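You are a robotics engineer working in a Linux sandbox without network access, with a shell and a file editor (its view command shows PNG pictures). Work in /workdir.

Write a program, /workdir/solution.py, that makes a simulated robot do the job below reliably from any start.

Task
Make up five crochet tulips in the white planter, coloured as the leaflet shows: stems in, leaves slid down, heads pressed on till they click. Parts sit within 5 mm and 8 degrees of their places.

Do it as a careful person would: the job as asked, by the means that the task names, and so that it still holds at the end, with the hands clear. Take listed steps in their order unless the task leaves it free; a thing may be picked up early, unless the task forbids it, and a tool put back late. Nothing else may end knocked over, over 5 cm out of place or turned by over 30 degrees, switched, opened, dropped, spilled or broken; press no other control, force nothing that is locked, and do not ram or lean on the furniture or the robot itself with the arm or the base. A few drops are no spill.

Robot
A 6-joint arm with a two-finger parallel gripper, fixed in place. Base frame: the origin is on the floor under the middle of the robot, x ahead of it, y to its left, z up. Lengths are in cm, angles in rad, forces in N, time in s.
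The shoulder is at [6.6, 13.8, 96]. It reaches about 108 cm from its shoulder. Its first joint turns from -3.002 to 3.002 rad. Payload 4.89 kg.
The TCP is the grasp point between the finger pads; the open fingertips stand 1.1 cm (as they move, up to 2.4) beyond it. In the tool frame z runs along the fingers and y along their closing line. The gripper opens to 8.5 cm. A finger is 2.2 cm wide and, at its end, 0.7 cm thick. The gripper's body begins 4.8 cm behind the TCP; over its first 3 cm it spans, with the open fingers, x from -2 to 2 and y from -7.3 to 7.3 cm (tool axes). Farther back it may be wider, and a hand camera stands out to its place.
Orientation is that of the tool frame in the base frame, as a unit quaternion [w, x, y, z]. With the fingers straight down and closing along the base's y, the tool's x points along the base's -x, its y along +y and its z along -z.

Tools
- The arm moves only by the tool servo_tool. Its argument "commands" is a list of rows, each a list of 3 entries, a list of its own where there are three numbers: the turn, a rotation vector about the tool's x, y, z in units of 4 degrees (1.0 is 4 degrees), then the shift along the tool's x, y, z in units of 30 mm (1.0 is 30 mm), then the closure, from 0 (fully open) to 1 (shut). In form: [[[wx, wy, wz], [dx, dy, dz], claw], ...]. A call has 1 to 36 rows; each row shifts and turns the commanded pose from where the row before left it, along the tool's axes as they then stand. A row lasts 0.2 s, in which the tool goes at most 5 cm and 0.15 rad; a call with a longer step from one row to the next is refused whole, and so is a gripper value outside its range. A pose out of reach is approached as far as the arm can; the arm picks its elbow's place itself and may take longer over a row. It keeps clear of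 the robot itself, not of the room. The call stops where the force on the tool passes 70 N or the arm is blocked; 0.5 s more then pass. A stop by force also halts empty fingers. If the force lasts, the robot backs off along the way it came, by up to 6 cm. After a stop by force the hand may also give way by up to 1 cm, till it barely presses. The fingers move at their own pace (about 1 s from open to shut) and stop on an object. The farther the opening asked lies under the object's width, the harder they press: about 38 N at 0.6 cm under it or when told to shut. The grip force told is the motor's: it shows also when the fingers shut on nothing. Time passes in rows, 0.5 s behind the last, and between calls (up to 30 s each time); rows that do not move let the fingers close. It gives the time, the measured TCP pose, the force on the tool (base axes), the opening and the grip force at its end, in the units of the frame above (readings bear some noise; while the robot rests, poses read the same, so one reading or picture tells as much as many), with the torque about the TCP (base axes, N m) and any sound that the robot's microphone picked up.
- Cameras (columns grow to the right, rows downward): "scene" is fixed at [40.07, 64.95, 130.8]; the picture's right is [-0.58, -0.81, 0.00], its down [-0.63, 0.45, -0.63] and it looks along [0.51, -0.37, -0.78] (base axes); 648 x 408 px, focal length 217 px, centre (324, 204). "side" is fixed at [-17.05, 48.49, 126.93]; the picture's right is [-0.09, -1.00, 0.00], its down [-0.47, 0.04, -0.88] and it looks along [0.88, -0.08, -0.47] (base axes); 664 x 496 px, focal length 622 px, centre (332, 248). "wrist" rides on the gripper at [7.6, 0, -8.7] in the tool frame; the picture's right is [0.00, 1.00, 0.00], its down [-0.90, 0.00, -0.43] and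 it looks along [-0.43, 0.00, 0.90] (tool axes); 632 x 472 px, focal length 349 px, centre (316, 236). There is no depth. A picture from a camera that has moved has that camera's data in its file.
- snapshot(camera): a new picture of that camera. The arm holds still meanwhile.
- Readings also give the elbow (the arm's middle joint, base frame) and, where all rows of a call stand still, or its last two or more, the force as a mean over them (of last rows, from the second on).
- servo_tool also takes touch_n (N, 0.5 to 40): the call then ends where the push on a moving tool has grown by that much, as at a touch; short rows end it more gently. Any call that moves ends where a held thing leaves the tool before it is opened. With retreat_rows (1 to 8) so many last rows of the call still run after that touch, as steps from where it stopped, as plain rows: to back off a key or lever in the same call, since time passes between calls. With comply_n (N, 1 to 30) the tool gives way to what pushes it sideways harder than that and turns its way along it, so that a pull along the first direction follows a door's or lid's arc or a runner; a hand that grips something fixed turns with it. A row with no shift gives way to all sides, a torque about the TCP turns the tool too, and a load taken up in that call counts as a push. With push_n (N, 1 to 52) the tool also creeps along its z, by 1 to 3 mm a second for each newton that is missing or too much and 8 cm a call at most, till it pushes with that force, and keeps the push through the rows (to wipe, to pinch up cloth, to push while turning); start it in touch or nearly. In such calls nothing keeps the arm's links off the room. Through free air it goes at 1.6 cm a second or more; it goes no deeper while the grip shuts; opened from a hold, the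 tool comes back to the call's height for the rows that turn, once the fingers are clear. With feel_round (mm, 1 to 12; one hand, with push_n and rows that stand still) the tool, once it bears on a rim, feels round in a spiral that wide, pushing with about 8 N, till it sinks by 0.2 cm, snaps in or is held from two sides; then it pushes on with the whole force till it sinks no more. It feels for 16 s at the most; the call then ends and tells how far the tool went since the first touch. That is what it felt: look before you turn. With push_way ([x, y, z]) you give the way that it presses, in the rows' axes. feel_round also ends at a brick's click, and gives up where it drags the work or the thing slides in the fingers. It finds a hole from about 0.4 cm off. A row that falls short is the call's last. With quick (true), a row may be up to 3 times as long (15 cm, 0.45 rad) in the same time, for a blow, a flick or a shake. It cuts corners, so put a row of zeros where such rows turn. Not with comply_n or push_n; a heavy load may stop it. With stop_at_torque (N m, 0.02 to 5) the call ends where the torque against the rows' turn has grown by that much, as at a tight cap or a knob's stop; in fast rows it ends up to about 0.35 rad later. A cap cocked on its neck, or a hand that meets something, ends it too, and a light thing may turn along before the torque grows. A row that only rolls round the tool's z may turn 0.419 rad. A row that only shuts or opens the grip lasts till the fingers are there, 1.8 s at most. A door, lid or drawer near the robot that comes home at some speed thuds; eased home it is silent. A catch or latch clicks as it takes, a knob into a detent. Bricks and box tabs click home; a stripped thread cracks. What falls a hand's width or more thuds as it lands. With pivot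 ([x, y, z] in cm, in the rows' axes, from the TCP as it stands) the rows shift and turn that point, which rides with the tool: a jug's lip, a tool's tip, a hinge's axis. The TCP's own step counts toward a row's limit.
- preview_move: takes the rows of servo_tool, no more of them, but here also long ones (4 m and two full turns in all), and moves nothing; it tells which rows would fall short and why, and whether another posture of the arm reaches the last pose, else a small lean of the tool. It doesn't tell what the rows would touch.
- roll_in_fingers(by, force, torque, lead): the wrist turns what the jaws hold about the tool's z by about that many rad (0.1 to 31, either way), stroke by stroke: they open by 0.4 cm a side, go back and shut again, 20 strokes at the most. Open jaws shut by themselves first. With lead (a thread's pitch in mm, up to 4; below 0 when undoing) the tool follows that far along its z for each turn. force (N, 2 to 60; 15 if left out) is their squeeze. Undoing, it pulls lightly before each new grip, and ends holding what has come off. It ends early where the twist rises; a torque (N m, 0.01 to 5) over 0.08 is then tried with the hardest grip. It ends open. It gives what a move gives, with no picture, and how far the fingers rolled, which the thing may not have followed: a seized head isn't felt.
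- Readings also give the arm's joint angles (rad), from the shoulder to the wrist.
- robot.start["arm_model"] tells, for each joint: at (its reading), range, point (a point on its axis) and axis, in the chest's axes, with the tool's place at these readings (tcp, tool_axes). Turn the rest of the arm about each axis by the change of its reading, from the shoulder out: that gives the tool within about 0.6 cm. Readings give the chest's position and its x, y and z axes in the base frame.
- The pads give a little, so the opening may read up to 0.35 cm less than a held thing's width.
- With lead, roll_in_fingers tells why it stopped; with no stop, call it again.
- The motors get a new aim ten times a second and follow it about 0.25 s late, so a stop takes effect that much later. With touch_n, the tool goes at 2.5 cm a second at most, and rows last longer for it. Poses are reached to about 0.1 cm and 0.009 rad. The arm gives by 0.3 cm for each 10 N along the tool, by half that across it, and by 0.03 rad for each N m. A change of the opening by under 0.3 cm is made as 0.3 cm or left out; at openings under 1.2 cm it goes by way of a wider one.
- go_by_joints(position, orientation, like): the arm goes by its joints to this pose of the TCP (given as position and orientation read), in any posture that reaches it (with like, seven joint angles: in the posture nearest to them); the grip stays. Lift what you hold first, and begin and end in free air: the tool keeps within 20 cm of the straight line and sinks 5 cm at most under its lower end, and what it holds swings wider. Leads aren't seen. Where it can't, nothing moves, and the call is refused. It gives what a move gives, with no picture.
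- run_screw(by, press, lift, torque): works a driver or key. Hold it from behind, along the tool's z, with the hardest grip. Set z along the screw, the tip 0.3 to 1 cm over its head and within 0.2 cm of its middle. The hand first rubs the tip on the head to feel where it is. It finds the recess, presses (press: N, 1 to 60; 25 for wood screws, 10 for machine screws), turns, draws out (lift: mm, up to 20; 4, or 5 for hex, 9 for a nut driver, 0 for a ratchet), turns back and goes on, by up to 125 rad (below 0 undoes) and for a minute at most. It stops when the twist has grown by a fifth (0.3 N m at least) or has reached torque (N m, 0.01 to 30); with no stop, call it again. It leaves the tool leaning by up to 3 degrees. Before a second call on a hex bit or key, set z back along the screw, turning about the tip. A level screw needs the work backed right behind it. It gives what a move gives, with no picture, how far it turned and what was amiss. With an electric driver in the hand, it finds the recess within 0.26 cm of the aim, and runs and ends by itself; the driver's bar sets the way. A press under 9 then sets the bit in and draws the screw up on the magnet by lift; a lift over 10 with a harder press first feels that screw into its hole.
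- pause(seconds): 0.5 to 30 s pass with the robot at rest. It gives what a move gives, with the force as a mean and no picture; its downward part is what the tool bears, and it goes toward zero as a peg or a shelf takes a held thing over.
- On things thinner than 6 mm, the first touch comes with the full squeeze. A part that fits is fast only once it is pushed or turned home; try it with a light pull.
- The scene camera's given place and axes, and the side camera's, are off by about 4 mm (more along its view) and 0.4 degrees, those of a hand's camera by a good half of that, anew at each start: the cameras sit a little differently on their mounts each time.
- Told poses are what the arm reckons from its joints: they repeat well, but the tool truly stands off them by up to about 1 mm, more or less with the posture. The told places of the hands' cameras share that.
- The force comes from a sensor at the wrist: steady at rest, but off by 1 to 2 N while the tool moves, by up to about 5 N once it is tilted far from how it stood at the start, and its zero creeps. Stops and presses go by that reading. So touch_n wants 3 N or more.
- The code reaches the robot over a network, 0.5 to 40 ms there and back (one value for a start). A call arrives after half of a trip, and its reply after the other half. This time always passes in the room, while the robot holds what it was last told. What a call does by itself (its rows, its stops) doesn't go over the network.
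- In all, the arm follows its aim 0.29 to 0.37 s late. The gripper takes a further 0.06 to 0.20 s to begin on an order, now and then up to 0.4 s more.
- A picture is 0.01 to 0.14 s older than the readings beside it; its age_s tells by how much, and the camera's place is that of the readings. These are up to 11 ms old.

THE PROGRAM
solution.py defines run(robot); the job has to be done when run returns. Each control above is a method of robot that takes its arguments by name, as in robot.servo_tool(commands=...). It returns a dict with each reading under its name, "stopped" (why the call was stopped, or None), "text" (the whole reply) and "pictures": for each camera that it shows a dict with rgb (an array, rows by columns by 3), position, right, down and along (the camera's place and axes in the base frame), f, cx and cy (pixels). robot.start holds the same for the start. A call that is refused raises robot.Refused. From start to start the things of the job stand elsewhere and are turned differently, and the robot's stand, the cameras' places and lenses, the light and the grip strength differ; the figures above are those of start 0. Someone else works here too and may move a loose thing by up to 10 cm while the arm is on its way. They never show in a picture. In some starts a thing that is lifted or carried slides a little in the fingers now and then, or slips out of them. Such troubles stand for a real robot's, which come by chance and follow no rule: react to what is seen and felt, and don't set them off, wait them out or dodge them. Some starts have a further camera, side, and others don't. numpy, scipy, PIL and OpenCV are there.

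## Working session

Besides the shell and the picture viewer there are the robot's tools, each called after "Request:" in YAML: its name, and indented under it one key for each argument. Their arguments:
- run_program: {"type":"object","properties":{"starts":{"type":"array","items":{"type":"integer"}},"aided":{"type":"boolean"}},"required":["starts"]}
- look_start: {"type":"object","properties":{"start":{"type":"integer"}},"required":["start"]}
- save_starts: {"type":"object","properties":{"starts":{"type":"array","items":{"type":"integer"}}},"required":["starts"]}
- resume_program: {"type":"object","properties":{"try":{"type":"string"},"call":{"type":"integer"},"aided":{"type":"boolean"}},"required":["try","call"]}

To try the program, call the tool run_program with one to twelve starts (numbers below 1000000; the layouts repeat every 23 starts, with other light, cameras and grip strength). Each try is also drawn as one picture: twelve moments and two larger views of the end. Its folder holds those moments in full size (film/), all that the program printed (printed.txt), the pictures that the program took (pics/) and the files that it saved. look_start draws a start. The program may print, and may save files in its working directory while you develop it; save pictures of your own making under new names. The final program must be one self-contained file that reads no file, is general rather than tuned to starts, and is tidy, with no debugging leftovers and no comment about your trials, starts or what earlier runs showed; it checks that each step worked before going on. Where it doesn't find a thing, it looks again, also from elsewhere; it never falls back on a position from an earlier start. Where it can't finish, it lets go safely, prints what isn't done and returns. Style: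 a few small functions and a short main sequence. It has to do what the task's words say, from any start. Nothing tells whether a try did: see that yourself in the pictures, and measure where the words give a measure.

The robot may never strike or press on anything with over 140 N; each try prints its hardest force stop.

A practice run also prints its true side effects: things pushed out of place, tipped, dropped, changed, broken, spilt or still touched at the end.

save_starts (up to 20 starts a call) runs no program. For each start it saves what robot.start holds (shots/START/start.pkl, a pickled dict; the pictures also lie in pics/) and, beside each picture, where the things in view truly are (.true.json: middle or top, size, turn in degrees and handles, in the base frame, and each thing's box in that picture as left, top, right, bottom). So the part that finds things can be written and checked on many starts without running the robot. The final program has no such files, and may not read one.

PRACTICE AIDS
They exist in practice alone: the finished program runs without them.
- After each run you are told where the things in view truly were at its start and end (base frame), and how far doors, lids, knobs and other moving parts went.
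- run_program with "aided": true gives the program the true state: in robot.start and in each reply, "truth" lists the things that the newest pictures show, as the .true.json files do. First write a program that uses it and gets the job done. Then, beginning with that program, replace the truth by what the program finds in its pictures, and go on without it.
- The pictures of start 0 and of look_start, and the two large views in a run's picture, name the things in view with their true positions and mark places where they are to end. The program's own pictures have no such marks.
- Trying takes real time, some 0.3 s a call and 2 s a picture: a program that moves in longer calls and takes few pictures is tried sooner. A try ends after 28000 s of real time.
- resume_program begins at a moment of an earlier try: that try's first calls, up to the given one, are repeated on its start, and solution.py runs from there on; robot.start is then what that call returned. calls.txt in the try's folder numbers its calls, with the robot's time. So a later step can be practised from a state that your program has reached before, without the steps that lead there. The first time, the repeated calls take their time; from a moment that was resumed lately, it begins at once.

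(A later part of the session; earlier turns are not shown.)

```bash
cd /workdir && wc -l src/*.py && cat build.sh && cat src/a_geo.py src/c_view.py
```

```text
  236 src/a_geo.py
  173 src/c_view.py
  174 src/d_parts.py
  239 src/e_find.py
  186 src/f_plan.py
  131 src/g_hand.py
  212 src/h_skills.py
  174 src/i_job.py
   65 src/j_main.py
    4 src/survey_only.py
   10 src/z_dev.py
 1604 total
#!/bin/bash
cd /workdir && cat src/?_*.py > solution.py && python -c "import ast;ast.parse(open('solution.py').read())" && wc -l solution.py
"""Makes up five crochet tulips in the white planter: stems in, leaves down, heads clicked on.

The hand camera finds the parts by fitting their outlines; a small planner picks a grip that
suits both the place where a part lies and the place where it goes. Lengths are in cm.
"""
import collections
import copy
import functools
import itertools

import cv2
import numpy as np
from scipy import ndimage
from scipy.optimize import least_squares
from scipy.spatial.transform import Rotation

X, Y, Z = np.eye(3)
DEG = np.pi / 180


class Trouble(Exception):
    """A step did not go as planned; the state has to be looked at again."""


# ---------------------------------------------------------------- frames (4 x 4 matrices)

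def unit(v):
    v = np.asarray(v, float)
    return v / np.maximum(np.linalg.norm(v, axis=-1, keepdims=True), 1e-9)


def shift(v):
    v = np.asarray(v, float)
    T = np.broadcast_to(np.eye(4), v.shape[:-1] + (4, 4)).copy()
    T[..., :3, 3] = v
    return T


def turn(rotvec):
    rotvec = np.asarray(rotvec, float)
    T = shift(np.zeros_like(rotvec))
    T[..., :3, :3] = Rotation.from_rotvec(rotvec.reshape(-1, 3)).as_matrix().reshape(T[..., :3, :3].shape)
    return T


def frame(origin, z, y):
    """The frame at origin with this z axis, its y axis as near to y as can be."""
    z = unit(z)
    x = unit(np.cross(y, z))
    T = shift(origin + 0 * x)
    T[..., :3, 0], T[..., :3, 1], T[..., :3, 2] = x, np.cross(z, x), z
    return T


def inverse(T):
    return np.linalg.inv(T)


def place(T):
    return T[..., :3, 3]


def axis(T, k=2):
    return T[..., :3, k]


def carry(T, points):
    return points @ np.swapaxes(T[..., :3, :3], -1, -2) + T[..., None, :3, 3]


def rotvec(T):
    return Rotation.from_matrix(T[..., :3, :3]).as_rotvec()


def heading(angle):
    angle = np.asarray(angle, float)
    return np.stack([np.cos(angle), np.sin(angle), 0 * angle], -1)


def between(a, b):
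    return np.arccos(np.clip(np.sum(unit(a) * unit(b), -1), -1, 1))


def apart(A, B):
    return np.linalg.norm(place(A) - place(B), axis=-1)


def blend(A, B, fractions):
    """Poses on the straight way from A to B."""
    s = np.asarray(fractions, float)[:, None]
    return shift(s * (place(B) - place(A))) @ A @ turn(s * rotvec(inverse(A) @ B))


def grid(*ranges):
    return np.stack(np.meshgrid(*ranges, indexing="ij"), -1)


# ---------------------------------------------------------------- the arm and the hand

UPPER_ARM, FOREARM, SIDE_STEP, WRIST_LINK, TOOL_LENGTH = 42.5, 39.2, 13.4, 10.0, 24.2
JOINT_LOW = np.array([-2.9, -1.5, 0.22, -1.05, 0.45, -2.99])
JOINT_HIGH = np.array([2.9, 1.85, 2.72, 4.65, 2.69, 2.99])
MAST = np.array([-13.7, -15.6])
FULL_GAP = 8.5
CAMERA = frame(np.array([7.58, 0.0, -8.72]), [-0.4303, 0, 0.9027], [-0.9027, 0, -0.4303])


class Arm:
    """Kinematics of the arm in its elbow-up posture."""

    def __init__(self, start):
        self.shoulder = np.add(start["chest position"], start["arm_model"]["point"][0])
        self.barred = []

    def links(self, q):
        """Elbow, end of the forearm, the two wrist centres and the tool's pose."""
        out = heading(q[..., 0])
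        side = np.cross(Z, out)
        lift, bend, pitch, yaw, roll = (q[..., k, None] for k in range(1, 6))
        tip = lift + bend - pitch
        link = out * np.cos(tip) - Z * np.sin(tip)
        z = (-Z * np.cos(tip) - out * np.sin(tip)) * np.sin(yaw) + side * np.cos(yaw)
        x = -link * np.cos(roll) - np.cross(z, link) * np.sin(roll)
        elbow = self.shoulder + UPPER_ARM * (out * np.sin(lift) + Z * np.cos(lift))
        fore = elbow + FOREARM * (out * np.sin(lift + bend) + Z * np.cos(lift + bend))
        inner = fore + SIDE_STEP * side
        outer = inner + WRIST_LINK * link
        return elbow, fore, inner, outer, frame(outer + TOOL_LENGTH * z, z, np.cross(z, x))

    def pose(self, q):
        return self.links(q)[-1]

    def joints(self, T):
        """Joint angles for tool poses; not a number where they are out of reach."""
        x, z = axis(T, 0), axis(T)
        w = place(T) - TOOL_LENGTH * z - self.shoulder
        with np.errstate(invalid="ignore"):
            pan = np.arctan2(w[..., 1], w[..., 0]) - np.arcsin(SIDE_STEP / np.hypot(w[..., 0], w[..., 1]))
            out = heading(pan)
            side = np.cross(Z, out)
            link = unit(np.cross(z, side))
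            w = w - WRIST_LINK * link
            far, up = np.sum(w * out, -1), w[..., 2]
            bend = np.arccos((far ** 2 + up ** 2 - UPPER_ARM ** 2 - FOREARM ** 2) / (2 * UPPER_ARM * FOREARM))
        lift = np.arctan2(far, up) - np.arctan2(FOREARM * np.sin(bend), UPPER_ARM + FOREARM * np.cos(bend))
        pitch = lift + bend - np.arctan2(-link[..., 2], np.sum(link * out, -1))
        roll = np.arctan2(-np.sum(x * np.cross(z, link), -1), -np.sum(x * link, -1))
        return np.stack([pan, lift, bend, pitch, between(z, side), roll], -1)

    def slack(self, q):
        """How far the arm is from its joints' ends, its mast, itself and postures that failed (below 0: beyond)."""
        elbow, fore, _, _, T = self.links(q)
        forearm = elbow[..., None, :] + np.linspace(0, 1.05, 8)[:, None] * (fore - elbow)[..., None, :]
        around = forearm - self.shoulder
        mast = np.linalg.norm(around[..., :2] - MAST, axis=-1) - 9.7 - 0.35 * np.maximum(around[..., 2] - 42, 0)
        hand = np.linalg.norm(carry(T, np.array([[0, 0, 0], [5, 0, -10]]))[..., None, :] - forearm[..., None, :, :], axis=-1) - 13
        limits = [q - JOINT_LOW, JOINT_HIGH - q, mast / 30, hand.min(-1) / 30]
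        limits += [np.linalg.norm((q - bad)[..., :5], axis=-1, keepdims=True) - 0.25 for bad in self.barred]
        return np.nan_to_num(np.concatenate(limits, -1).min(-1), nan=-1.0)

    def balls(self, q):
        """Centres and radii of balls that fill the forearm and the wrist, with room to spare."""
        elbow, fore, inner, outer, T = self.links(q)
        s = np.linspace(0, 1, 4)[:, None]
        ends = ((fore + 0.45 * (elbow - fore), fore), (fore + 0.2 * (fore - inner), inner),
                (inner + 0.3 * (inner - outer), outer), (outer - 3 * axis(T), outer + 7 * axis(T)))
        centres = np.concatenate([a[..., None, :] + s * (b - a)[..., None, :] for a, b in ends], -2)
        return centres, np.repeat([7.0, 7.0, 6.8, 5.6], 4)


def knuckle(gap):
    """Where the finger's inner link meets the finger: y and z in the tool's frame."""
    y = gap / 2 + 0.75
    return np.array([0, y, -7.75 + np.sqrt(5.73 ** 2 - (y - 1.3) ** 2)])


def fingertip(gap):
    return knuckle(gap)[2] + 4.45


def solid(T, half, radius=0.0):
    """A box with rounded edges; with no width it is a rod, with no size a ball."""
    return T, np.asarray(half, float), radius


def bar(a, b, width, radius):
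    a, b = np.asarray(a, float), np.asarray(b, float)
    return solid(frame((a + b) / 2, b - a, np.cross(b - a, X + 1e-3 * Y)), [width, 0, np.linalg.norm(b - a) / 2], radius)


def hand_solids(gap):
    k = knuckle(gap)
    swing = np.arcsin((k[1] - 1.3) / 5.73)
    outer = k + [0, 2.0, -0.6]
    driver = np.array([0, 3.06, -8.35]) + 3.2 * np.array([0, np.sin(swing + 1.03), np.cos(swing + 1.03)])
    finger = [solid(shift([0, gap / 2 + 0.35, k[2] + 2.57]), [0.8, 0.05, 1.58], 0.3),
              solid(shift([0, gap / 2 + 0.98, k[2] + 2.1]), [0.5, 0.02, 1.45], 0.3),
              bar(k, outer, 0.75, 0.6), bar(k, [0, 1.3, -7.75], 1.35, 0.6), bar(outer, driver, 0.85, 0.65)]
    body = [solid(shift([0, 0, -6.0]), [0.5, 1.0, 0], 1.1), solid(shift([0, 0, -8.6]), [0, 2.3, 0], 2.2),
            solid(shift([0, 0, -12.2]), [1.7, 1.7, 0], 2.0), solid(shift([0, 0, -15.5]), [0, 0, 1.0], 3.9),
            solid(shift([-4.45, 0, -10.35]), [0.3, 0.5, 0.9], 1.1),
            solid(CAMERA @ shift([0, 0, -1.2]), [0.5, 0.5, 0.3], 1.15), bar([7, 0, -10.9], [3.7, 0, -12.3], 0, 1.0)]
    return finger + [(turn(np.pi * Z) @ T, h, r) for T, h, r in finger] + body


def balls_of(solids):
    """Centres and radii of balls that fill these solids."""
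    centres, radii = [], []
    for T, half, radius in solids:
        counts = [1 if h < 0.1 else int(np.ceil(2 * h / (1.7 * radius))) + 1 for h in half]
        points = grid(*(np.linspace(-h, h, n) * (n > 1) for h, n in zip(half, counts))).reshape(-1, 3)
        centres.append(carry(T, points))
        radii.append(np.full(len(points), radius + max(h * (n == 1) for h, n in zip(half, counts))))
    return np.concatenate(centres), np.concatenate(radii)


def corners(T, half, radius):
    return carry(T, grid([-1, 1], [-1, 1], [-1, 1]).reshape(-1, 3) * (half + radius))


def distance(points, body):
    """Signed distance of points from a solid."""
    T, half, radius = body
    d = np.abs((points - place(T)) @ T[:3, :3]) - half
    return np.linalg.norm(np.maximum(d, 0), axis=-1) + np.minimum(d.max(-1), 0) - radius


def blocks_sight(eye, points, body):
    """Whether a solid's box lies between the eye and each point."""
    T, half, radius = body
    start, way = (eye - place(T)) @ T[:3, :3], (points - eye) @ T[:3, :3]
    way = np.where(np.abs(way) < 1e-9, 1e-9, way)
    a, b = (-half - radius - start) / way, (half + radius - start) / way
    enter, leave = np.minimum(a, b).max(-1), np.maximum(a, b).min(-1)
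    return (enter < leave) & (enter < 1) & (enter > 0)


# ---------------------------------------------------------------- pictures

OTHER, TABLE, GREEN, PINK, RED, YELLOW, WOOD, SOIL, PALE, HIDDEN = range(10)
PITCH, SOIL_TOP = 5.2, 5.3
SOIL_CHROMA = np.array([0.39, -0.28])
HOLES = np.outer(np.arange(-2, 3), PITCH * X) + SOIL_TOP * Z


class Lens:
    """What is learnt about a camera: how it sits on its mount, and its colour cast."""

    def __init__(self):
        self.mount = np.eye(4)
        self.cast = np.zeros(2)


def chroma(rgb):
    """Logarithms of red and of blue over green."""
    smooth = np.log(cv2.GaussianBlur(rgb.astype(np.float32), (0, 0), 0.7) + 3)
    return smooth[..., ::2] - smooth[..., 1:2]


def colour_labels(rgb, cast):
    r, b = np.moveaxis(chroma(rgb) - cast, -1, 0)
    warm = (r > 0.08) & (b < -0.13)
    rules = ((GREEN, (r < -0.33) & (b < -0.2) & (r + b < -0.72)),
             (PINK, (r > 0.5) & (b > 0.3 * r)), (RED, (r > 0.95) & (b > -0.15)),
             (YELLOW, (r > -0.2) & (b < -0.45 - 0.9 * np.maximum(r, -r))),
             (SOIL, warm & (r > 0.25) & (r > -0.95 * b)), (WOOD, (r > -0.05) & (b < -0.22)),
             (TABLE, (r < -0.12) & (r > -0.55) & (b > -0.3 * r) & (b < 0.5)),
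             (PALE, (np.abs(r) < 0.25) & (np.abs(b) < 0.3)))
    labels = np.select([rule for _, rule in rules], [label for label, _ in rules], OTHER).astype(np.uint8)
    yellow = (labels == YELLOW).astype(np.uint8)
    labels[yellow > cv2.morphologyEx(yellow, cv2.MORPH_OPEN, np.ones((5, 5)))] = OTHER
    return labels


def pixels(image, uv):
    """Bilinear samples of an image."""
    flat = uv.reshape(-1, 1, 2).astype(np.float32)
    parts = [cv2.remap(image, flat[k:k + 30000], None, cv2.INTER_LINEAR, borderMode=cv2.BORDER_REPLICATE)
             for k in range(0, len(flat), 30000)]
    return np.concatenate(parts).reshape(uv.shape[:-1] + image.shape[2:])


class View:
    """One picture, with its camera and, for the hand camera, the hand that is in it."""

    def __init__(self, picture, lens, gap=None):
        self.rgb, self.lens, self.f = np.asarray(picture["rgb"]), lens, picture["f"]
        self.centre = np.array([picture["cx"], picture["cy"]]) - 0.5
        self.told = frame(np.asarray(picture["position"], float), picture["along"], picture["down"])
        self.tool = self.told @ inverse(CAMERA)
        self.hand = [] if gap is None else [(self.tool @ T, h, r) for T, h, r in hand_solids(gap)[:10]]
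        self.relabel()

    @property
    def camera(self):
        return self.told @ self.lens.mount

    def relabel(self):
        self.labels = colour_labels(self.rgb, self.lens.cast)
        covered = cv2.dilate(self.mask([corners(*body) for body in self.hand]), np.ones((9, 9))) > 0
        self.labels[covered & ~np.isin(self.labels, (GREEN, PINK, RED, YELLOW))] = HIDDEN

    def from_tool(self):
        """The same picture with the tool's frame as the world."""
        view = copy.copy(self)
        view.told = CAMERA
        return view

    def project(self, points):
        camera = self.camera
        local = (points - place(camera)) @ camera[:3, :3]
        return local[..., :2] / np.maximum(local[..., 2:], 0.5) * self.f + self.centre

    def rays(self, uv):
        return unit(np.concatenate([(uv - self.centre) / self.f, np.ones_like(uv[..., :1])], -1)) @ self.camera[:3, :3].T

    def on_level(self, uv, height):
        """Where the rays through these pixels meet a level plane."""
        eye, rays = place(self.camera), self.rays(uv)
        return eye + rays * (height - eye[2]) / np.minimum(rays[..., 2:], -1e-3)

    def label_at(self, uv):
        column, row = np.moveaxis(np.rint(np.clip(uv, -9, 9999)).astype(int), -1, 0)
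        rows, columns = self.labels.shape
        inside = (column >= 0) & (column < columns) & (row >= 0) & (row < rows)
        return np.where(inside, self.labels[row * inside, column * inside], HIDDEN)

    def label_of(self, points):
        return self.label_at(self.project(points))

    def mask(self, clouds):
        """The pixels that these convex point clouds cover."""
        image = np.zeros(self.rgb.shape[:2], np.uint8)
        for cloud in clouds:
            uv = np.clip(self.project(cloud), -3000, 3000)
            cv2.fillConvexPoly(image, cv2.convexHull(np.rint(uv * 8).astype(np.int32)), 1, shift=3)
        return image


def find_rings(view):
    """Pixel centres of the white rings round the holes in the brown soil."""
    rgb = view.rgb.astype(np.float32)
    blue = cv2.GaussianBlur(rgb[..., 2], (0, 0), 0.6)
    relief = cv2.morphologyEx(blue, cv2.MORPH_TOPHAT, np.ones((13, 13)))
    bright = (relief > 0.45 * cv2.dilate(relief, np.ones((7, 7)))) & (relief > 12)
    contours, nesting = cv2.findContours(bright.astype(np.uint8), cv2.RETR_CCOMP, cv2.CHAIN_APPROX_NONE)
    found = []
    for k, contour in enumerate(contours):
        if nesting[0, k, 2] < 0 or nesting[0, k, 3] >= 0 or not 16 < len(contour) < 160:
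            continue
        _, size, _ = cv2.fitEllipse(contour)
        if abs(cv2.contourArea(contour) / (np.pi * size[0] * size[1] / 4) - 1) > 0.1 or min(size) < 0.35 * max(size):
            continue
        disc = cv2.drawContours(np.zeros(blue.shape, np.uint8), [contour], 0, 1, -1)
        wide = cv2.dilate(disc, np.ones((5, 5)))
        soil = np.median(rgb[cv2.dilate(wide, np.ones((5, 5))) > wide], 0)
        white = np.percentile(blue[disc > 0], 85)
        if soil[0] > 1.15 * soil[1] and soil[0] > 1.35 * soil[2] and white > 1.5 * soil[2]:
            weight = np.maximum(np.clip((blue - soil[2]) / (white - soil[2]), 0, 1) * wide, cv2.erode(disc, None))
            found.append(ndimage.center_of_mass(weight)[::-1])
    return np.reshape(found, (-1, 2))


def level_pose(x):
    return shift(x[:3]) @ turn(x[3] * Z)


def planter_from_rings(view):
    """The planter's pose from a picture that shows all five of its holes, or None."""
    rings = find_rings(view)
    for ends in itertools.combinations(rings, 2):
        a, b = view.on_level(np.array(ends), place(view.camera)[2] - 1)
        scale = 4 * PITCH / np.linalg.norm(b - a)
        middle = place(view.camera) + scale * ((a + b) / 2 - place(view.camera))
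        pose = level_pose(np.append(middle - SOIL_TOP * Z, np.arctan2(*(b - a)[1::-1])))
        misses = np.linalg.norm(view.project(carry(pose, HOLES))[:, None] - rings, axis=-1).min(1)
        if misses.max() < 2 and 10 < scale < 70:
            return pose if axis(pose, 1) @ middle > 0 else pose @ turn(np.pi * Z)
    return None


def calibrate(views, planter):
    """Fits the camera's mount and the planter's pose to the holes as seen from several sides."""
    lens, sightings = views[0].lens, []
    for view in views:
        for ring in find_rings(view):
            misses = np.linalg.norm(view.project(carry(planter, HOLES)) - ring, axis=-1)
            if misses.min() < 16:
                sightings.append((view, misses.argmin(), ring))

    def errors(x):
        lens.mount = shift(x[4:7]) @ turn(x[7:])
        holes = carry(planter @ level_pose(x), HOLES)
        return np.concatenate([(view.project(holes[k]) - ring) / 0.4 for view, k, ring in sightings]
                              + [x[4:7] / 0.2, x[7:] / 0.004])

    best = least_squares(errors, np.zeros(10), loss="soft_l1", f_scale=2.0).x
    errors(best)
    return planter @ level_pose(best)



def balance_colours(views, planter):
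    """Takes the camera's colour cast from the planter's soil."""
    soil = carry(planter, grid(np.linspace(-12, 12, 25), [-1.8, 1.8], [SOIL_TOP]).reshape(-1, 3))
    samples = [pixels(chroma(view.rgb), view.project(soil))[view.label_of(soil) != HIDDEN] for view in views]
    views[0].lens.cast = np.median(np.concatenate(samples), 0) - SOIL_CHROMA
    for view in views:
        view.relabel()
```

```bash
cd /workdir && cat src/d_parts.py src/e_find.py
```

```text
# ---------------------------------------------------------------- the things and their outlines

STEM_LENGTH, STEM_DEPTH, SOCKET_DEPTH = 14.2, 3.7, 1.2
BLADE = shift([0.85, 0, 1.29]) @ turn(21.1 * DEG * Y)
BLADE_EDGE = [[0, 0.22], [0.75, 0.67], [1.88, 1.03], [3.23, 1.17], [4.65, 1.04], [6.0, 0.69], [6.9, 0.35], [7.5, 0.03]]
CALYX = [[0, 0.66], [0.33, 1.13], [0.72, 1.36], [1.1, 1.52]]
PETALS = [[1.1, 1.5], [1.67, 1.69], [2.31, 1.77], [3.0, 1.76], [3.68, 1.6], [4.32, 1.33], [4.89, 0.97]]
HALF_TURN = turn(np.pi * Z)


def lathe(profile):
    return np.concatenate([r * heading(np.arange(24) * 15 * DEG) + z * Z for z, r in profile])


def block_solid(half):
    return solid(shift(half[2] * Z), half)


def rod(low, high, radius, x=0.0):
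    return solid(shift([x, 0, (low + high) / 2]), [0, 0, (high - low) / 2 - radius], radius)


class Shape:
    """A kind of thing: convex pieces of one colour each, and solids for keeping clear of it."""

    def __init__(self, name, pieces, solids, middle, probes):
        self.name, self.pieces, self.solids, self.middle = name, pieces, solids, middle * Z
        self.colour = pieces[0][0]
        self.probes = [(label, np.reshape(points, (-1, 3)) - self.middle) for label, points in probes]


def stem_shape():
    pieces = [(GREEN, lathe([[0, 0.39], [13.0, 0.39]])), (PALE, lathe([[13.0, 0.265], [14.05, 0.265], [14.2, 0.15]]))]
    return Shape("stem", pieces, [rod(0, STEM_LENGTH, 0.4)], 8.0, [(GREEN, np.outer(np.linspace(3.5, 12.5, 9), Z))])


def leaf_shape():
    blade = np.array([[0.175 * x * w, y * w, z] for z, w in BLADE_EDGE for x, y in ((1, 0), (-1, 0), (0, 1), (0, -1))])
    inner = np.array([[0, y, z] for z, w in ((1.5, 0.4), (3.3, 0.8), (5.0, 0.6), (6.6, 0)) for y in (-w, w)])
    sides = (BLADE, HALF_TURN @ BLADE)
    pieces = [(GREEN, lathe([[0.1, 0.87], [2.7, 0.87]]))] + [(GREEN, carry(side, blade)) for side in sides]
    solids = [solid(shift(1.4 * Z), [0.2, 0.2, 0.8], 0.6)]
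    solids += [solid(side @ shift(z * Z), [0, y, length], 0.25) for side in sides for z, y, length in ((3.3, 0.85, 2.0), (4.2, 0.2, 3.15))]
    tube = [[0, y, z] for y in (-0.5, 0.5) for z in (0.4, 1.4, 2.4)]
    return Shape("leaf", pieces, solids, 1.4, [(GREEN, np.concatenate([tube] + [carry(side, inner) for side in sides]))])


def head_shape(colour):
    solids = [solid(shift(z * Z), [0, 0, 0], radius) for z, radius in ((1.3, 1.4), (2.4, 1.8), (3.6, 1.5))]
    probes = [(colour, np.outer([1.8, 2.6, 3.4, 4.2, 4.6], Z)), (GREEN, np.outer([0.3, 0.6], Z))]
    return Shape("head", [(colour, lathe(PETALS)), (GREEN, lathe(CALYX))], solids, 2.4, probes)


def box_shape(name, colour, half, face, extras=()):
    """A box that stands on the table; face is the part of it that has the colour."""
    top = face[:, 2].max()
    probes = grid(*(np.linspace(0.5 - size, size - 0.5, n) for size, n in zip(face.max(0), (7, 2))), [top - 0.2])
    return Shape(name, [(colour, face)], [block_solid(half), *extras], top - 0.2, [(colour, probes)])


def wood_shape(name, half, extras=()):
    return box_shape(name, WOOD, half, corners(*block_solid(half)), extras)


STEM, LEAF = stem_shape(), leaf_shape()
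HEADS = {colour: head_shape(colour) for colour in (PINK, YELLOW, RED)}
BLOCK = wood_shape("block", [7.5, 4.5, 1.5])
RACK = wood_shape("rack", [12.7, 2.48, 0.7], [rod(1.0, 2.9, 0.35, x) for x in HOLES[:, 0]])
PLANTER = box_shape("planter", SOIL, [13.7, 3.7, 2.75], grid([-13.1, 13.1], [-3.1, 3.1], [5.5]).reshape(-1, 3))
RING = Shape("ring", [(PALE, lathe([[0, 0.69]]))], [], 0, [])
TIP = Shape("tip", [(GREEN, lathe([[9.5, 0.39], [13.0, 0.39]])), STEM.pieces[1]], [], STEM_LENGTH, [])
STANDING = (PLANTER, BLOCK, RACK)


class Thing:
    def __init__(self, shape, pose):
        self.shape, self.pose = shape, pose

    @property
    def middle(self):
        return carry(self.pose, self.shape.middle[None])[0]

    @property
    def solids(self):
        return [(self.pose @ T, half, radius) for T, half, radius in self.shape.solids]


def outline(view, thing):
    """Points on a thing's outline in a view, their outward directions and the colour within."""
    hulls = []
    for label, cloud in thing.shape.pieces:
        cloud = carry(thing.pose, cloud)
        uv = view.project(cloud)
        order = cv2.convexHull(uv.astype(np.float32), returnPoints=False)[:, 0]
        order = np.append(order, order[0])
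        outward = unit(np.diff(uv[order], axis=0))[:, ::-1] * [1, -1]
        hulls.append((label, cloud[order], uv[order], outward, np.linalg.norm(cloud.mean(0) - place(view.camera))))
    found = []
    for label, rim, uv, outward, depth in hulls:
        run = np.append(0, np.cumsum(np.linalg.norm(np.diff(uv, axis=0), axis=1)))
        count = int(np.clip(run[-1] / 5, 8, 70))
        side, part = np.divmod(np.interp((np.arange(count) + 0.5) / count * run[-1], run, np.arange(len(run))), 1)
        side = np.minimum(side.astype(int), len(outward) - 1)
        points = rim[side] + part[:, None] * (rim[side + 1] - rim[side])
        seen = np.ones(count, bool)
        for other, _, other_uv, other_outward, other_depth in hulls:
            if other_uv is not uv and (other == label or other_depth < depth):
                seen &= np.sum((view.project(points)[:, None] - other_uv[:-1]) * other_outward, -1).max(1) > 1.5
        found.append((points[seen], outward[side[seen]], np.full(seen.sum(), label)))
    return [np.concatenate(column) for column in zip(*found)]


def edge_offsets(view, uv, outward, colours, reach):
    """How far outward from each pixel its colour ends; not a number where no edge is near."""
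    steps = np.arange(-reach, reach + 4.0)
    labels = view.label_at(uv[:, None] + steps[:, None] * outward[:, None])
    inside = labels == colours[:, None]
    outside = ~inside & (labels != HIDDEN)
    ends = inside[:, :-3] & outside[:, 1:-2] & outside[:, 2:-1] & outside[:, 3:]
    offsets = steps[np.where(ends, np.abs(steps[:-3] + 0.5), np.inf).argmin(1)] + 0.5
    for _ in range(2):
        across = offsets[:, None] + np.linspace(-2, 2, 9)
        profile = pixels(view.rgb, uv[:, None] + across[..., None] * outward[:, None]).astype(float)
        contrast = profile[:, :1] - profile[:, -1:]
        share = np.sum((profile - profile[:, -1:]) * contrast, -1) / (np.sum(contrast ** 2, -1) + 1)
        offsets = offsets - 2.25 + 0.5 * np.clip(share, 0, 1).sum(1)
    return np.where(ends.any(1), offsets, np.nan)


def compare(view, thing, screens, reach):
    """For each outline point in sight: how far the picture's edge is from it, and how it follows the pose."""
    points, outward, colours = outline(view, thing)
    eye, uv = place(view.camera), view.project(points)
    depth = (points - eye) @ axis(view.camera)
    seen = (view.label_at(uv + 3 * outward) != HIDDEN) & (depth > 3)
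    for body in screens if seen.any() else ():
        seen &= ~blocks_sight(eye, points + 0.2 * unit(eye - points), body)
    if not seen.any():
        return np.zeros(0), np.zeros((0, 6))
    points, outward, uv = points[seen], outward[seen], uv[seen]
    pull = np.column_stack([view.f * outward, -np.sum(outward * (uv - view.centre), 1)]) @ view.camera[:3, :3].T
    pull /= depth[seen, None]
    return edge_offsets(view, uv, outward, colours[seen], reach), np.hstack([pull, np.cross(points - thing.middle, pull)])


def support(thing, views, screens=(), slack=1.5):
    """The share of a thing's visible outline that lies on edges in the pictures, and how much is visible."""
    offsets = np.concatenate([compare(view, thing, screens, int(slack) + 2)[0] for view in views])
    return np.sum(np.abs(offsets) < slack) / (len(offsets) + 3), len(offsets)


def fit(thing, views, screens=(), doubt=(2, 2, 2, 0.5, 0.5, 0.5), reach=12):
    """The thing moved so that its outline follows the pictures; doubt bounds its shift and turn."""
    moved, trust = Thing(thing.shape, thing.pose), np.diag(1 / np.square(doubt))
    for _ in range(16):
        error = np.append(moved.middle - thing.middle, rotvec(moved.pose @ inverse(thing.pose)))
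        normal, push = trust.copy(), -trust @ error
        for view in views:
            offsets, slopes = compare(view, moved, screens, reach)
            found = np.isfinite(offsets)
            offsets, slopes = offsets[found], slopes[found]
            weights = 40 / (found.sum() + 20) / (1 + (3 * offsets / reach) ** 2)
            normal += slopes.T @ (weights[:, None] * slopes)
            push += slopes.T @ (weights * offsets)
        step = np.linalg.solve(normal, push)
        moved.pose = shift(moved.middle + step[:3]) @ turn(step[3:]) @ shift(-moved.middle) @ moved.pose
        change = np.linalg.norm(step * [1, 1, 1, 3, 3, 3])
        if reach == 3 and change < 0.015:
            break
        reach = max(3, reach * 2 // 3) if change < 0.3 else reach
    moved.spread = np.linalg.inv(normal)
    return moved


# ---------------------------------------------------------------- finding the things

CELL = 0.4
SPACE_LOW, SPACE_HIGH = np.array([-56, -40, 0.2]), np.array([40, 24, 21])
YARN = (GREEN, PINK, RED, YELLOW)


class Evidence:
    """How well the pictures agree that each cell of the space over the table has a colour."""

    def __init__(self, views, planter):
        self.origin = planter.pose
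        local = grid(*(np.arange(low, high, CELL) for low, high in zip(SPACE_LOW, SPACE_HIGH)))
        self.cells = carry(self.origin, local.reshape(-1, 3)).reshape(local.shape)
        labels = np.array([view.label_of(self.cells) for view in views])
        self.share = {}
        for colour in YARN + (WOOD, SOIL):
            ayes = (labels == colour).sum(0)
            some = ayes >= 2
            noes = np.zeros(some.sum())
            for view, seen in zip(views, labels[:, some]):
                against = (seen != colour) * np.select([np.isin(seen, (HIDDEN, OTHER)), np.isin(seen, YARN)], [0, 0.2], 1)
                noes += against * ~blocks_sight(place(view.camera), self.cells[some] + 0.5 * Z, planter.solids[0])
            self.share[colour] = np.zeros(some.shape, np.float32)
            self.share[colour][some] = ayes[some] / (ayes[some] + 1.5 * noes + 1)

    def explain(self, thing):
        """Clears the cells that a thing takes up, so that it is not found twice."""
        for colour, _ in thing.shape.probes:
            cells = np.nonzero(self.share[colour])
            near = np.min([distance(self.cells[cells], body) for body in thing.solids], 0) < 0.6
            self.share[colour][tuple(index[near] for index in cells)] = 0

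    def keep_within(self, ground):
        for colour, share in self.share.items():
            cells = np.nonzero(share)
            overhang = 8.0 if colour == GREEN else 3.0
            share[cells] *= (ground.inside(self.cells[cells]) > -overhang) & (distance(self.cells[cells], ground.walls[0]) > 0.3)

    def guesses(self, shape, count=5):
        """The poses that put the most of a shape into cells of its colours."""
        turns, rim = turns_of(shape), 20
        thick = ndimage.uniform_filter(self.share[shape.colour], 3)
        if shape in STANDING:
            thick *= np.abs(self.cells[..., 2] - place(self.origin)[2] - shape.middle[2]) < 0.55 * CELL
        budget = int(2e7 / len(turns) / sum(len(points) for _, points in shape.probes))
        cells = np.argwhere(thick > 0.1)
        cells = cells[np.argsort(-thick[tuple(cells.T)])[:budget]]
        middles, scores = self.cells[tuple(cells.T)], 0
        for label, points in shape.probes:
            share = np.pad(ndimage.maximum_filter(self.share[label], 2) + self.share[label], rim) / 2
            strides = np.array(share.strides) // share.itemsize
            offsets = np.rint(carry(turns, points) / CELL).astype(int) @ strides
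            scores = scores + share.take(((cells + rim) @ strides)[:, None, None] + offsets, mode="clip").sum(-1)
        scores /= sum(len(points) for _, points in shape.probes)
        while count and scores.max(initial=0) > 0.3:
            i, j = np.unravel_index(scores.argmax(), scores.shape)
            pose = shift(middles[i] - place(self.origin)) @ self.origin @ turns[j] @ shift(-shape.middle)
            pose[2, 3] = place(self.origin)[2] if shape in STANDING else pose[2, 3]
            yield Thing(shape, pose)
            if shape.name == "head":
                yield Thing(shape, shift(middles[i] - shape.middle))
            alike = between(axis(turns), axis(turns[j])) < 0.6
            scores[np.ix_(np.linalg.norm(middles - middles[i], axis=1) < 2.0, alike)] = 0
            count -= 1


def directions(count):
    height = 1 - 2 * np.arange(count) / (count - 1)
    return heading(np.arange(count) * 2.39996) * np.sqrt(1 - height ** 2)[:, None] + height[:, None] * Z


def turns_of(shape):
    """A net over the ways in which a thing of this shape can be turned."""
    spins = turn(np.outer(np.arange(-np.pi / 2, np.pi / 2, (3 if shape in STANDING else 12) * DEG), Z))
    if shape in STANDING:
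        return spins
    ways = directions(500 if shape is STEM else 200)
    tilts = frame(np.zeros(3), ways[(ways[:, 2] > -0.3) | (shape.name == "head")], [0.6, 0.8, 0.01])
    return (tilts[:, None] @ spins).reshape(-1, 4, 4) if shape is LEAF else tilts


class Ground:
    """A map of the table top: where it is bare, where it ends, and where the leaflet stands."""

    def __init__(self, views, planter):
        self.local = grid(np.arange(-70, 50, CELL), np.arange(-50, 50, CELL), [0])[:, :, 0]
        self.origin, self.cells = planter.pose, carry(planter.pose, self.local)
        labels = np.array([view.label_of(self.cells) for view in views])
        blue, seen = (labels == TABLE).sum(0), (labels != HIDDEN).sum(0)
        patches, _ = ndimage.label(ndimage.binary_opening(blue >= np.maximum(1, 0.15 * seen), iterations=2))
        sizes = np.bincount(patches.ravel())
        self.bare = (patches > 0) & (sizes[patches] > 0.05 * sizes[1:].max(initial=0))
        if not self.bare.any():
            raise Trouble("the table is not in sight")
        self.rim = cv2.convexHull(self.cells[self.bare][:, :2].astype(np.float32))[:, 0]
        self.walls = self.leaflet()
        self.strange = ~self.bare & (seen >= 2) & ((labels == PALE).sum(0) < 0.5 * seen)

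    def inside(self, points):
        """How far points are within the table's rim."""
        inward = unit(np.roll(self.rim, -1, 0) - self.rim)[:, ::-1] * [-1, 1]
        return (points[..., :2] @ inward.T - np.sum(self.rim * inward, 1)).min(-1)

    def leaflet(self):
        """Solids for the leaning leaflet and the wall, from the line where the table ends behind the planter."""
        beyond = ndimage.maximum_filter1d(np.roll(self.bare, -1, 1), 24, 1, origin=-12)
        edge = self.local[self.bare & ~beyond & (self.local[..., 1] > 2)]
        angles = np.arange(-45, 45, 0.5) * DEG
        offsets = heading(angles + np.pi / 2) @ edge[np.abs(edge[:, 0]) < 18].T
        votes = np.array([np.histogram(row, np.arange(4, 34, CELL))[0] for row in offsets])
        i, j = np.unravel_index(ndimage.uniform_filter1d(votes * 1.0, 3, 1).argmax(), votes.shape)
        line = turn(angles[i] * Z) @ shift((4 + (j + 0.5) * CELL) * Y)
        along = carry(inverse(line), edge)
        along = along[(np.abs(along[:, 1]) < 0.7) & (np.abs(along[:, 0]) < 40), 0]
        foot = self.origin @ line @ shift(np.mean(np.percentile(along, [2, 98])) * X if len(along) else 0 * X)
        return [solid(foot @ turn(-27 * DEG * X) @ shift([0, 6, 15]), [22, 6, 15]), solid(foot @ shift([0, 29, 40]), [90, 10, 40])]

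    def clutter(self, things):
        """Tall boxes over whatever else stands on the table."""
        strange = self.strange & (self.inside(self.cells) > 1.0)
        points = self.cells[strange]
        far = distance(points + 6 * Z, self.walls[0]) > 6
        for body in (body for thing in things for body in thing.solids):
            far &= distance(points, body) > 2.5
        strange[strange] = far
        patches, count = ndimage.label(ndimage.binary_opening(strange, np.ones((3, 3))))
        boxes = [cv2.minAreaRect(self.cells[patches == k + 1][:, :2].astype(np.float32)) for k in range(count)]
        return [solid(level_pose([*centre, place(self.origin)[2] + 5, angle * DEG]), [size[0] / 2, size[1] / 2, 5], 1.0)
                for centre, size, angle in boxes]


def at_rest(thing):
    """Takes out the small tilt that the fit leaves in a thing which stands upright or a head which lies."""
    up = axis(thing.pose)
    for rest in [Z] + [unit(up * [1, 1, 0])] * bool(thing.shape.name == "head" and abs(up[2]) < 0.5):
        if between(up, rest) < 3.5 * DEG:
            thing.pose = shift(thing.middle) @ turn(np.cross(up, rest)) @ shift(-thing.middle) @ thing.pose
    return thing


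def share_missing(thing, view, screens):
    """The share of a thing's body at which a picture shows only what lies behind it."""
    points = carry(thing.pose, thing.shape.probes[0][1] + thing.shape.middle)
    labels = view.label_of(points)
    for body in screens:
        labels[blocks_sight(place(view.camera), points, body)] = HIDDEN
    behind = (TABLE,) if thing.shape in STANDING else (TABLE, WOOD, SOIL) + (PALE,) * (thing.shape is not STEM)
    return np.isin(labels, behind).sum() / (np.sum(labels != HIDDEN) + 2)


WANTED = ((PLANTER, 1), (BLOCK, 1), (RACK, 2), (HEADS[RED], 1), (HEADS[YELLOW], 2), (HEADS[PINK], 2), (LEAF, 5), (STEM, 5))


class Bench:
    """Everything that is known to be on the table."""

    def __init__(self, planter):
        self.planter, self.things, self.fixed = planter, [planter], []

    @property
    def level(self):
        return place(self.planter.pose)[2]

    def of(self, shape):
        return [thing for thing in self.things if thing.shape is shape]

    def screens(self, shape=None):
        """The boxes that may hide a part."""
        return [thing.solids[0] for thing in self.things if thing.shape in STANDING and shape not in STANDING]

    def solids(self, without=()):
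        return self.fixed + [body for thing in self.things if thing not in without for body in thing.solids]

    def confirm(self, guesses, views):
        """Adds the guess that fits the pictures best, if it fits well enough and is not known yet."""
        best, enough = None, 0.4
        for guess in guesses:
            standing, screens = guess.shape in STANDING, self.screens(guess.shape)
            thing = fit(guess, views, screens, (2, 2, 0.01, 0.001, 0.001, 0.3) if standing else (2, 2, 2, 0.5, 0.5, 0.5))
            share, count = support(thing, views, screens, 2.5 if standing else 1.5)
            if share > max(enough, 0.4 if standing else 0.55) and count > 30 and all(np.linalg.norm(thing.middle - other.middle) > 1.5 for other in self.of(guess.shape)):
                best, enough = thing, share
            if enough > 0.78:
                break
        if best:
            best.share = enough  # dev
            self.things.append(at_rest(best))
        return best

    def missing(self, load=None):
        """The shapes of which not all are found, on the table or in the hand."""
        return [shape for shape, count in WANTED if len(self.of(shape)) + bool(load and load.shape is shape) < count]

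    def planted(self):
        """The parts that stand in the planter's row."""
        local = [(thing, inverse(self.planter.pose) @ thing.pose) for thing in self.things if thing.shape not in STANDING]
        return [thing for thing, T in local if abs(T[0, 3]) < 12 and abs(T[1, 3]) < 1.2 and T[2, 2] > 0.9]

    def follow_row(self, row, motion, views):
        """Keeps the planted parts, which hide each other and go with the planter, unless the pictures deny them."""
        for thing in row:
            thing.pose = motion @ thing.pose
        for thing in row:
            screens = self.screens() + [body for other in row if other is not thing for body in other.solids]
            seen = fit(thing, views, screens, (0.3, 0.3, 0.02 if thing.shape is STEM else 0.3, 0.03, 0.03, 0.2), 6)
            thing.share = support(seen, views, screens)[0]  # dev
            note("  row", thing.shape.name, place(inverse(self.planter.pose) @ seen.pose), rotvec(seen.pose @ inverse(thing.pose)) / DEG, round(thing.share, 2), round(np.mean([share_missing(seen, view, screens) for view in views]), 2))  # dev
            if np.mean([share_missing(seen, view, screens) for view in views]) < 0.15:
                thing.pose = at_rest(seen).pose
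                self.things.append(thing)

    def study(self, views, load=None):
        """Finds everything anew, first where it was last."""
        row, before = self.planted(), self.planter.pose
        known, self.things = [thing for thing in self.things if thing not in row], []
        self.ground, evidence = Ground(views, self.planter), Evidence(views, self.planter)
        evidence.keep_within(self.ground)
        for shape, wanted in WANTED:
            tries = [[thing] for thing in known if thing.shape is shape] + [evidence.guesses(shape) for _ in range(wanted)]
            for guesses in tries:
                if shape in self.missing(load) and self.confirm(guesses, views):
                    evidence.explain(self.things[-1])
            if shape is PLANTER:
                self.things = self.things or [self.planter]
                self.planter = self.things[0]
                self.follow_row(row, self.planter.pose @ inverse(before), views)
                for thing in self.things[1:]:
                    evidence.explain(thing)
        self.fixed = self.ground.walls + self.ground.clutter(self.things)

    def glance(self, view):
        """Raises Trouble if a picture shows that something is no longer where it was."""
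        for thing in self.things:
            near = np.linalg.norm(thing.middle - place(view.camera)) < 45
            if near and share_missing(thing, view, self.screens(thing.shape)) > (0.25 if thing.shape in STANDING else 0.55):
                raise Trouble(f"a {thing.shape.name} is not where it was")
```

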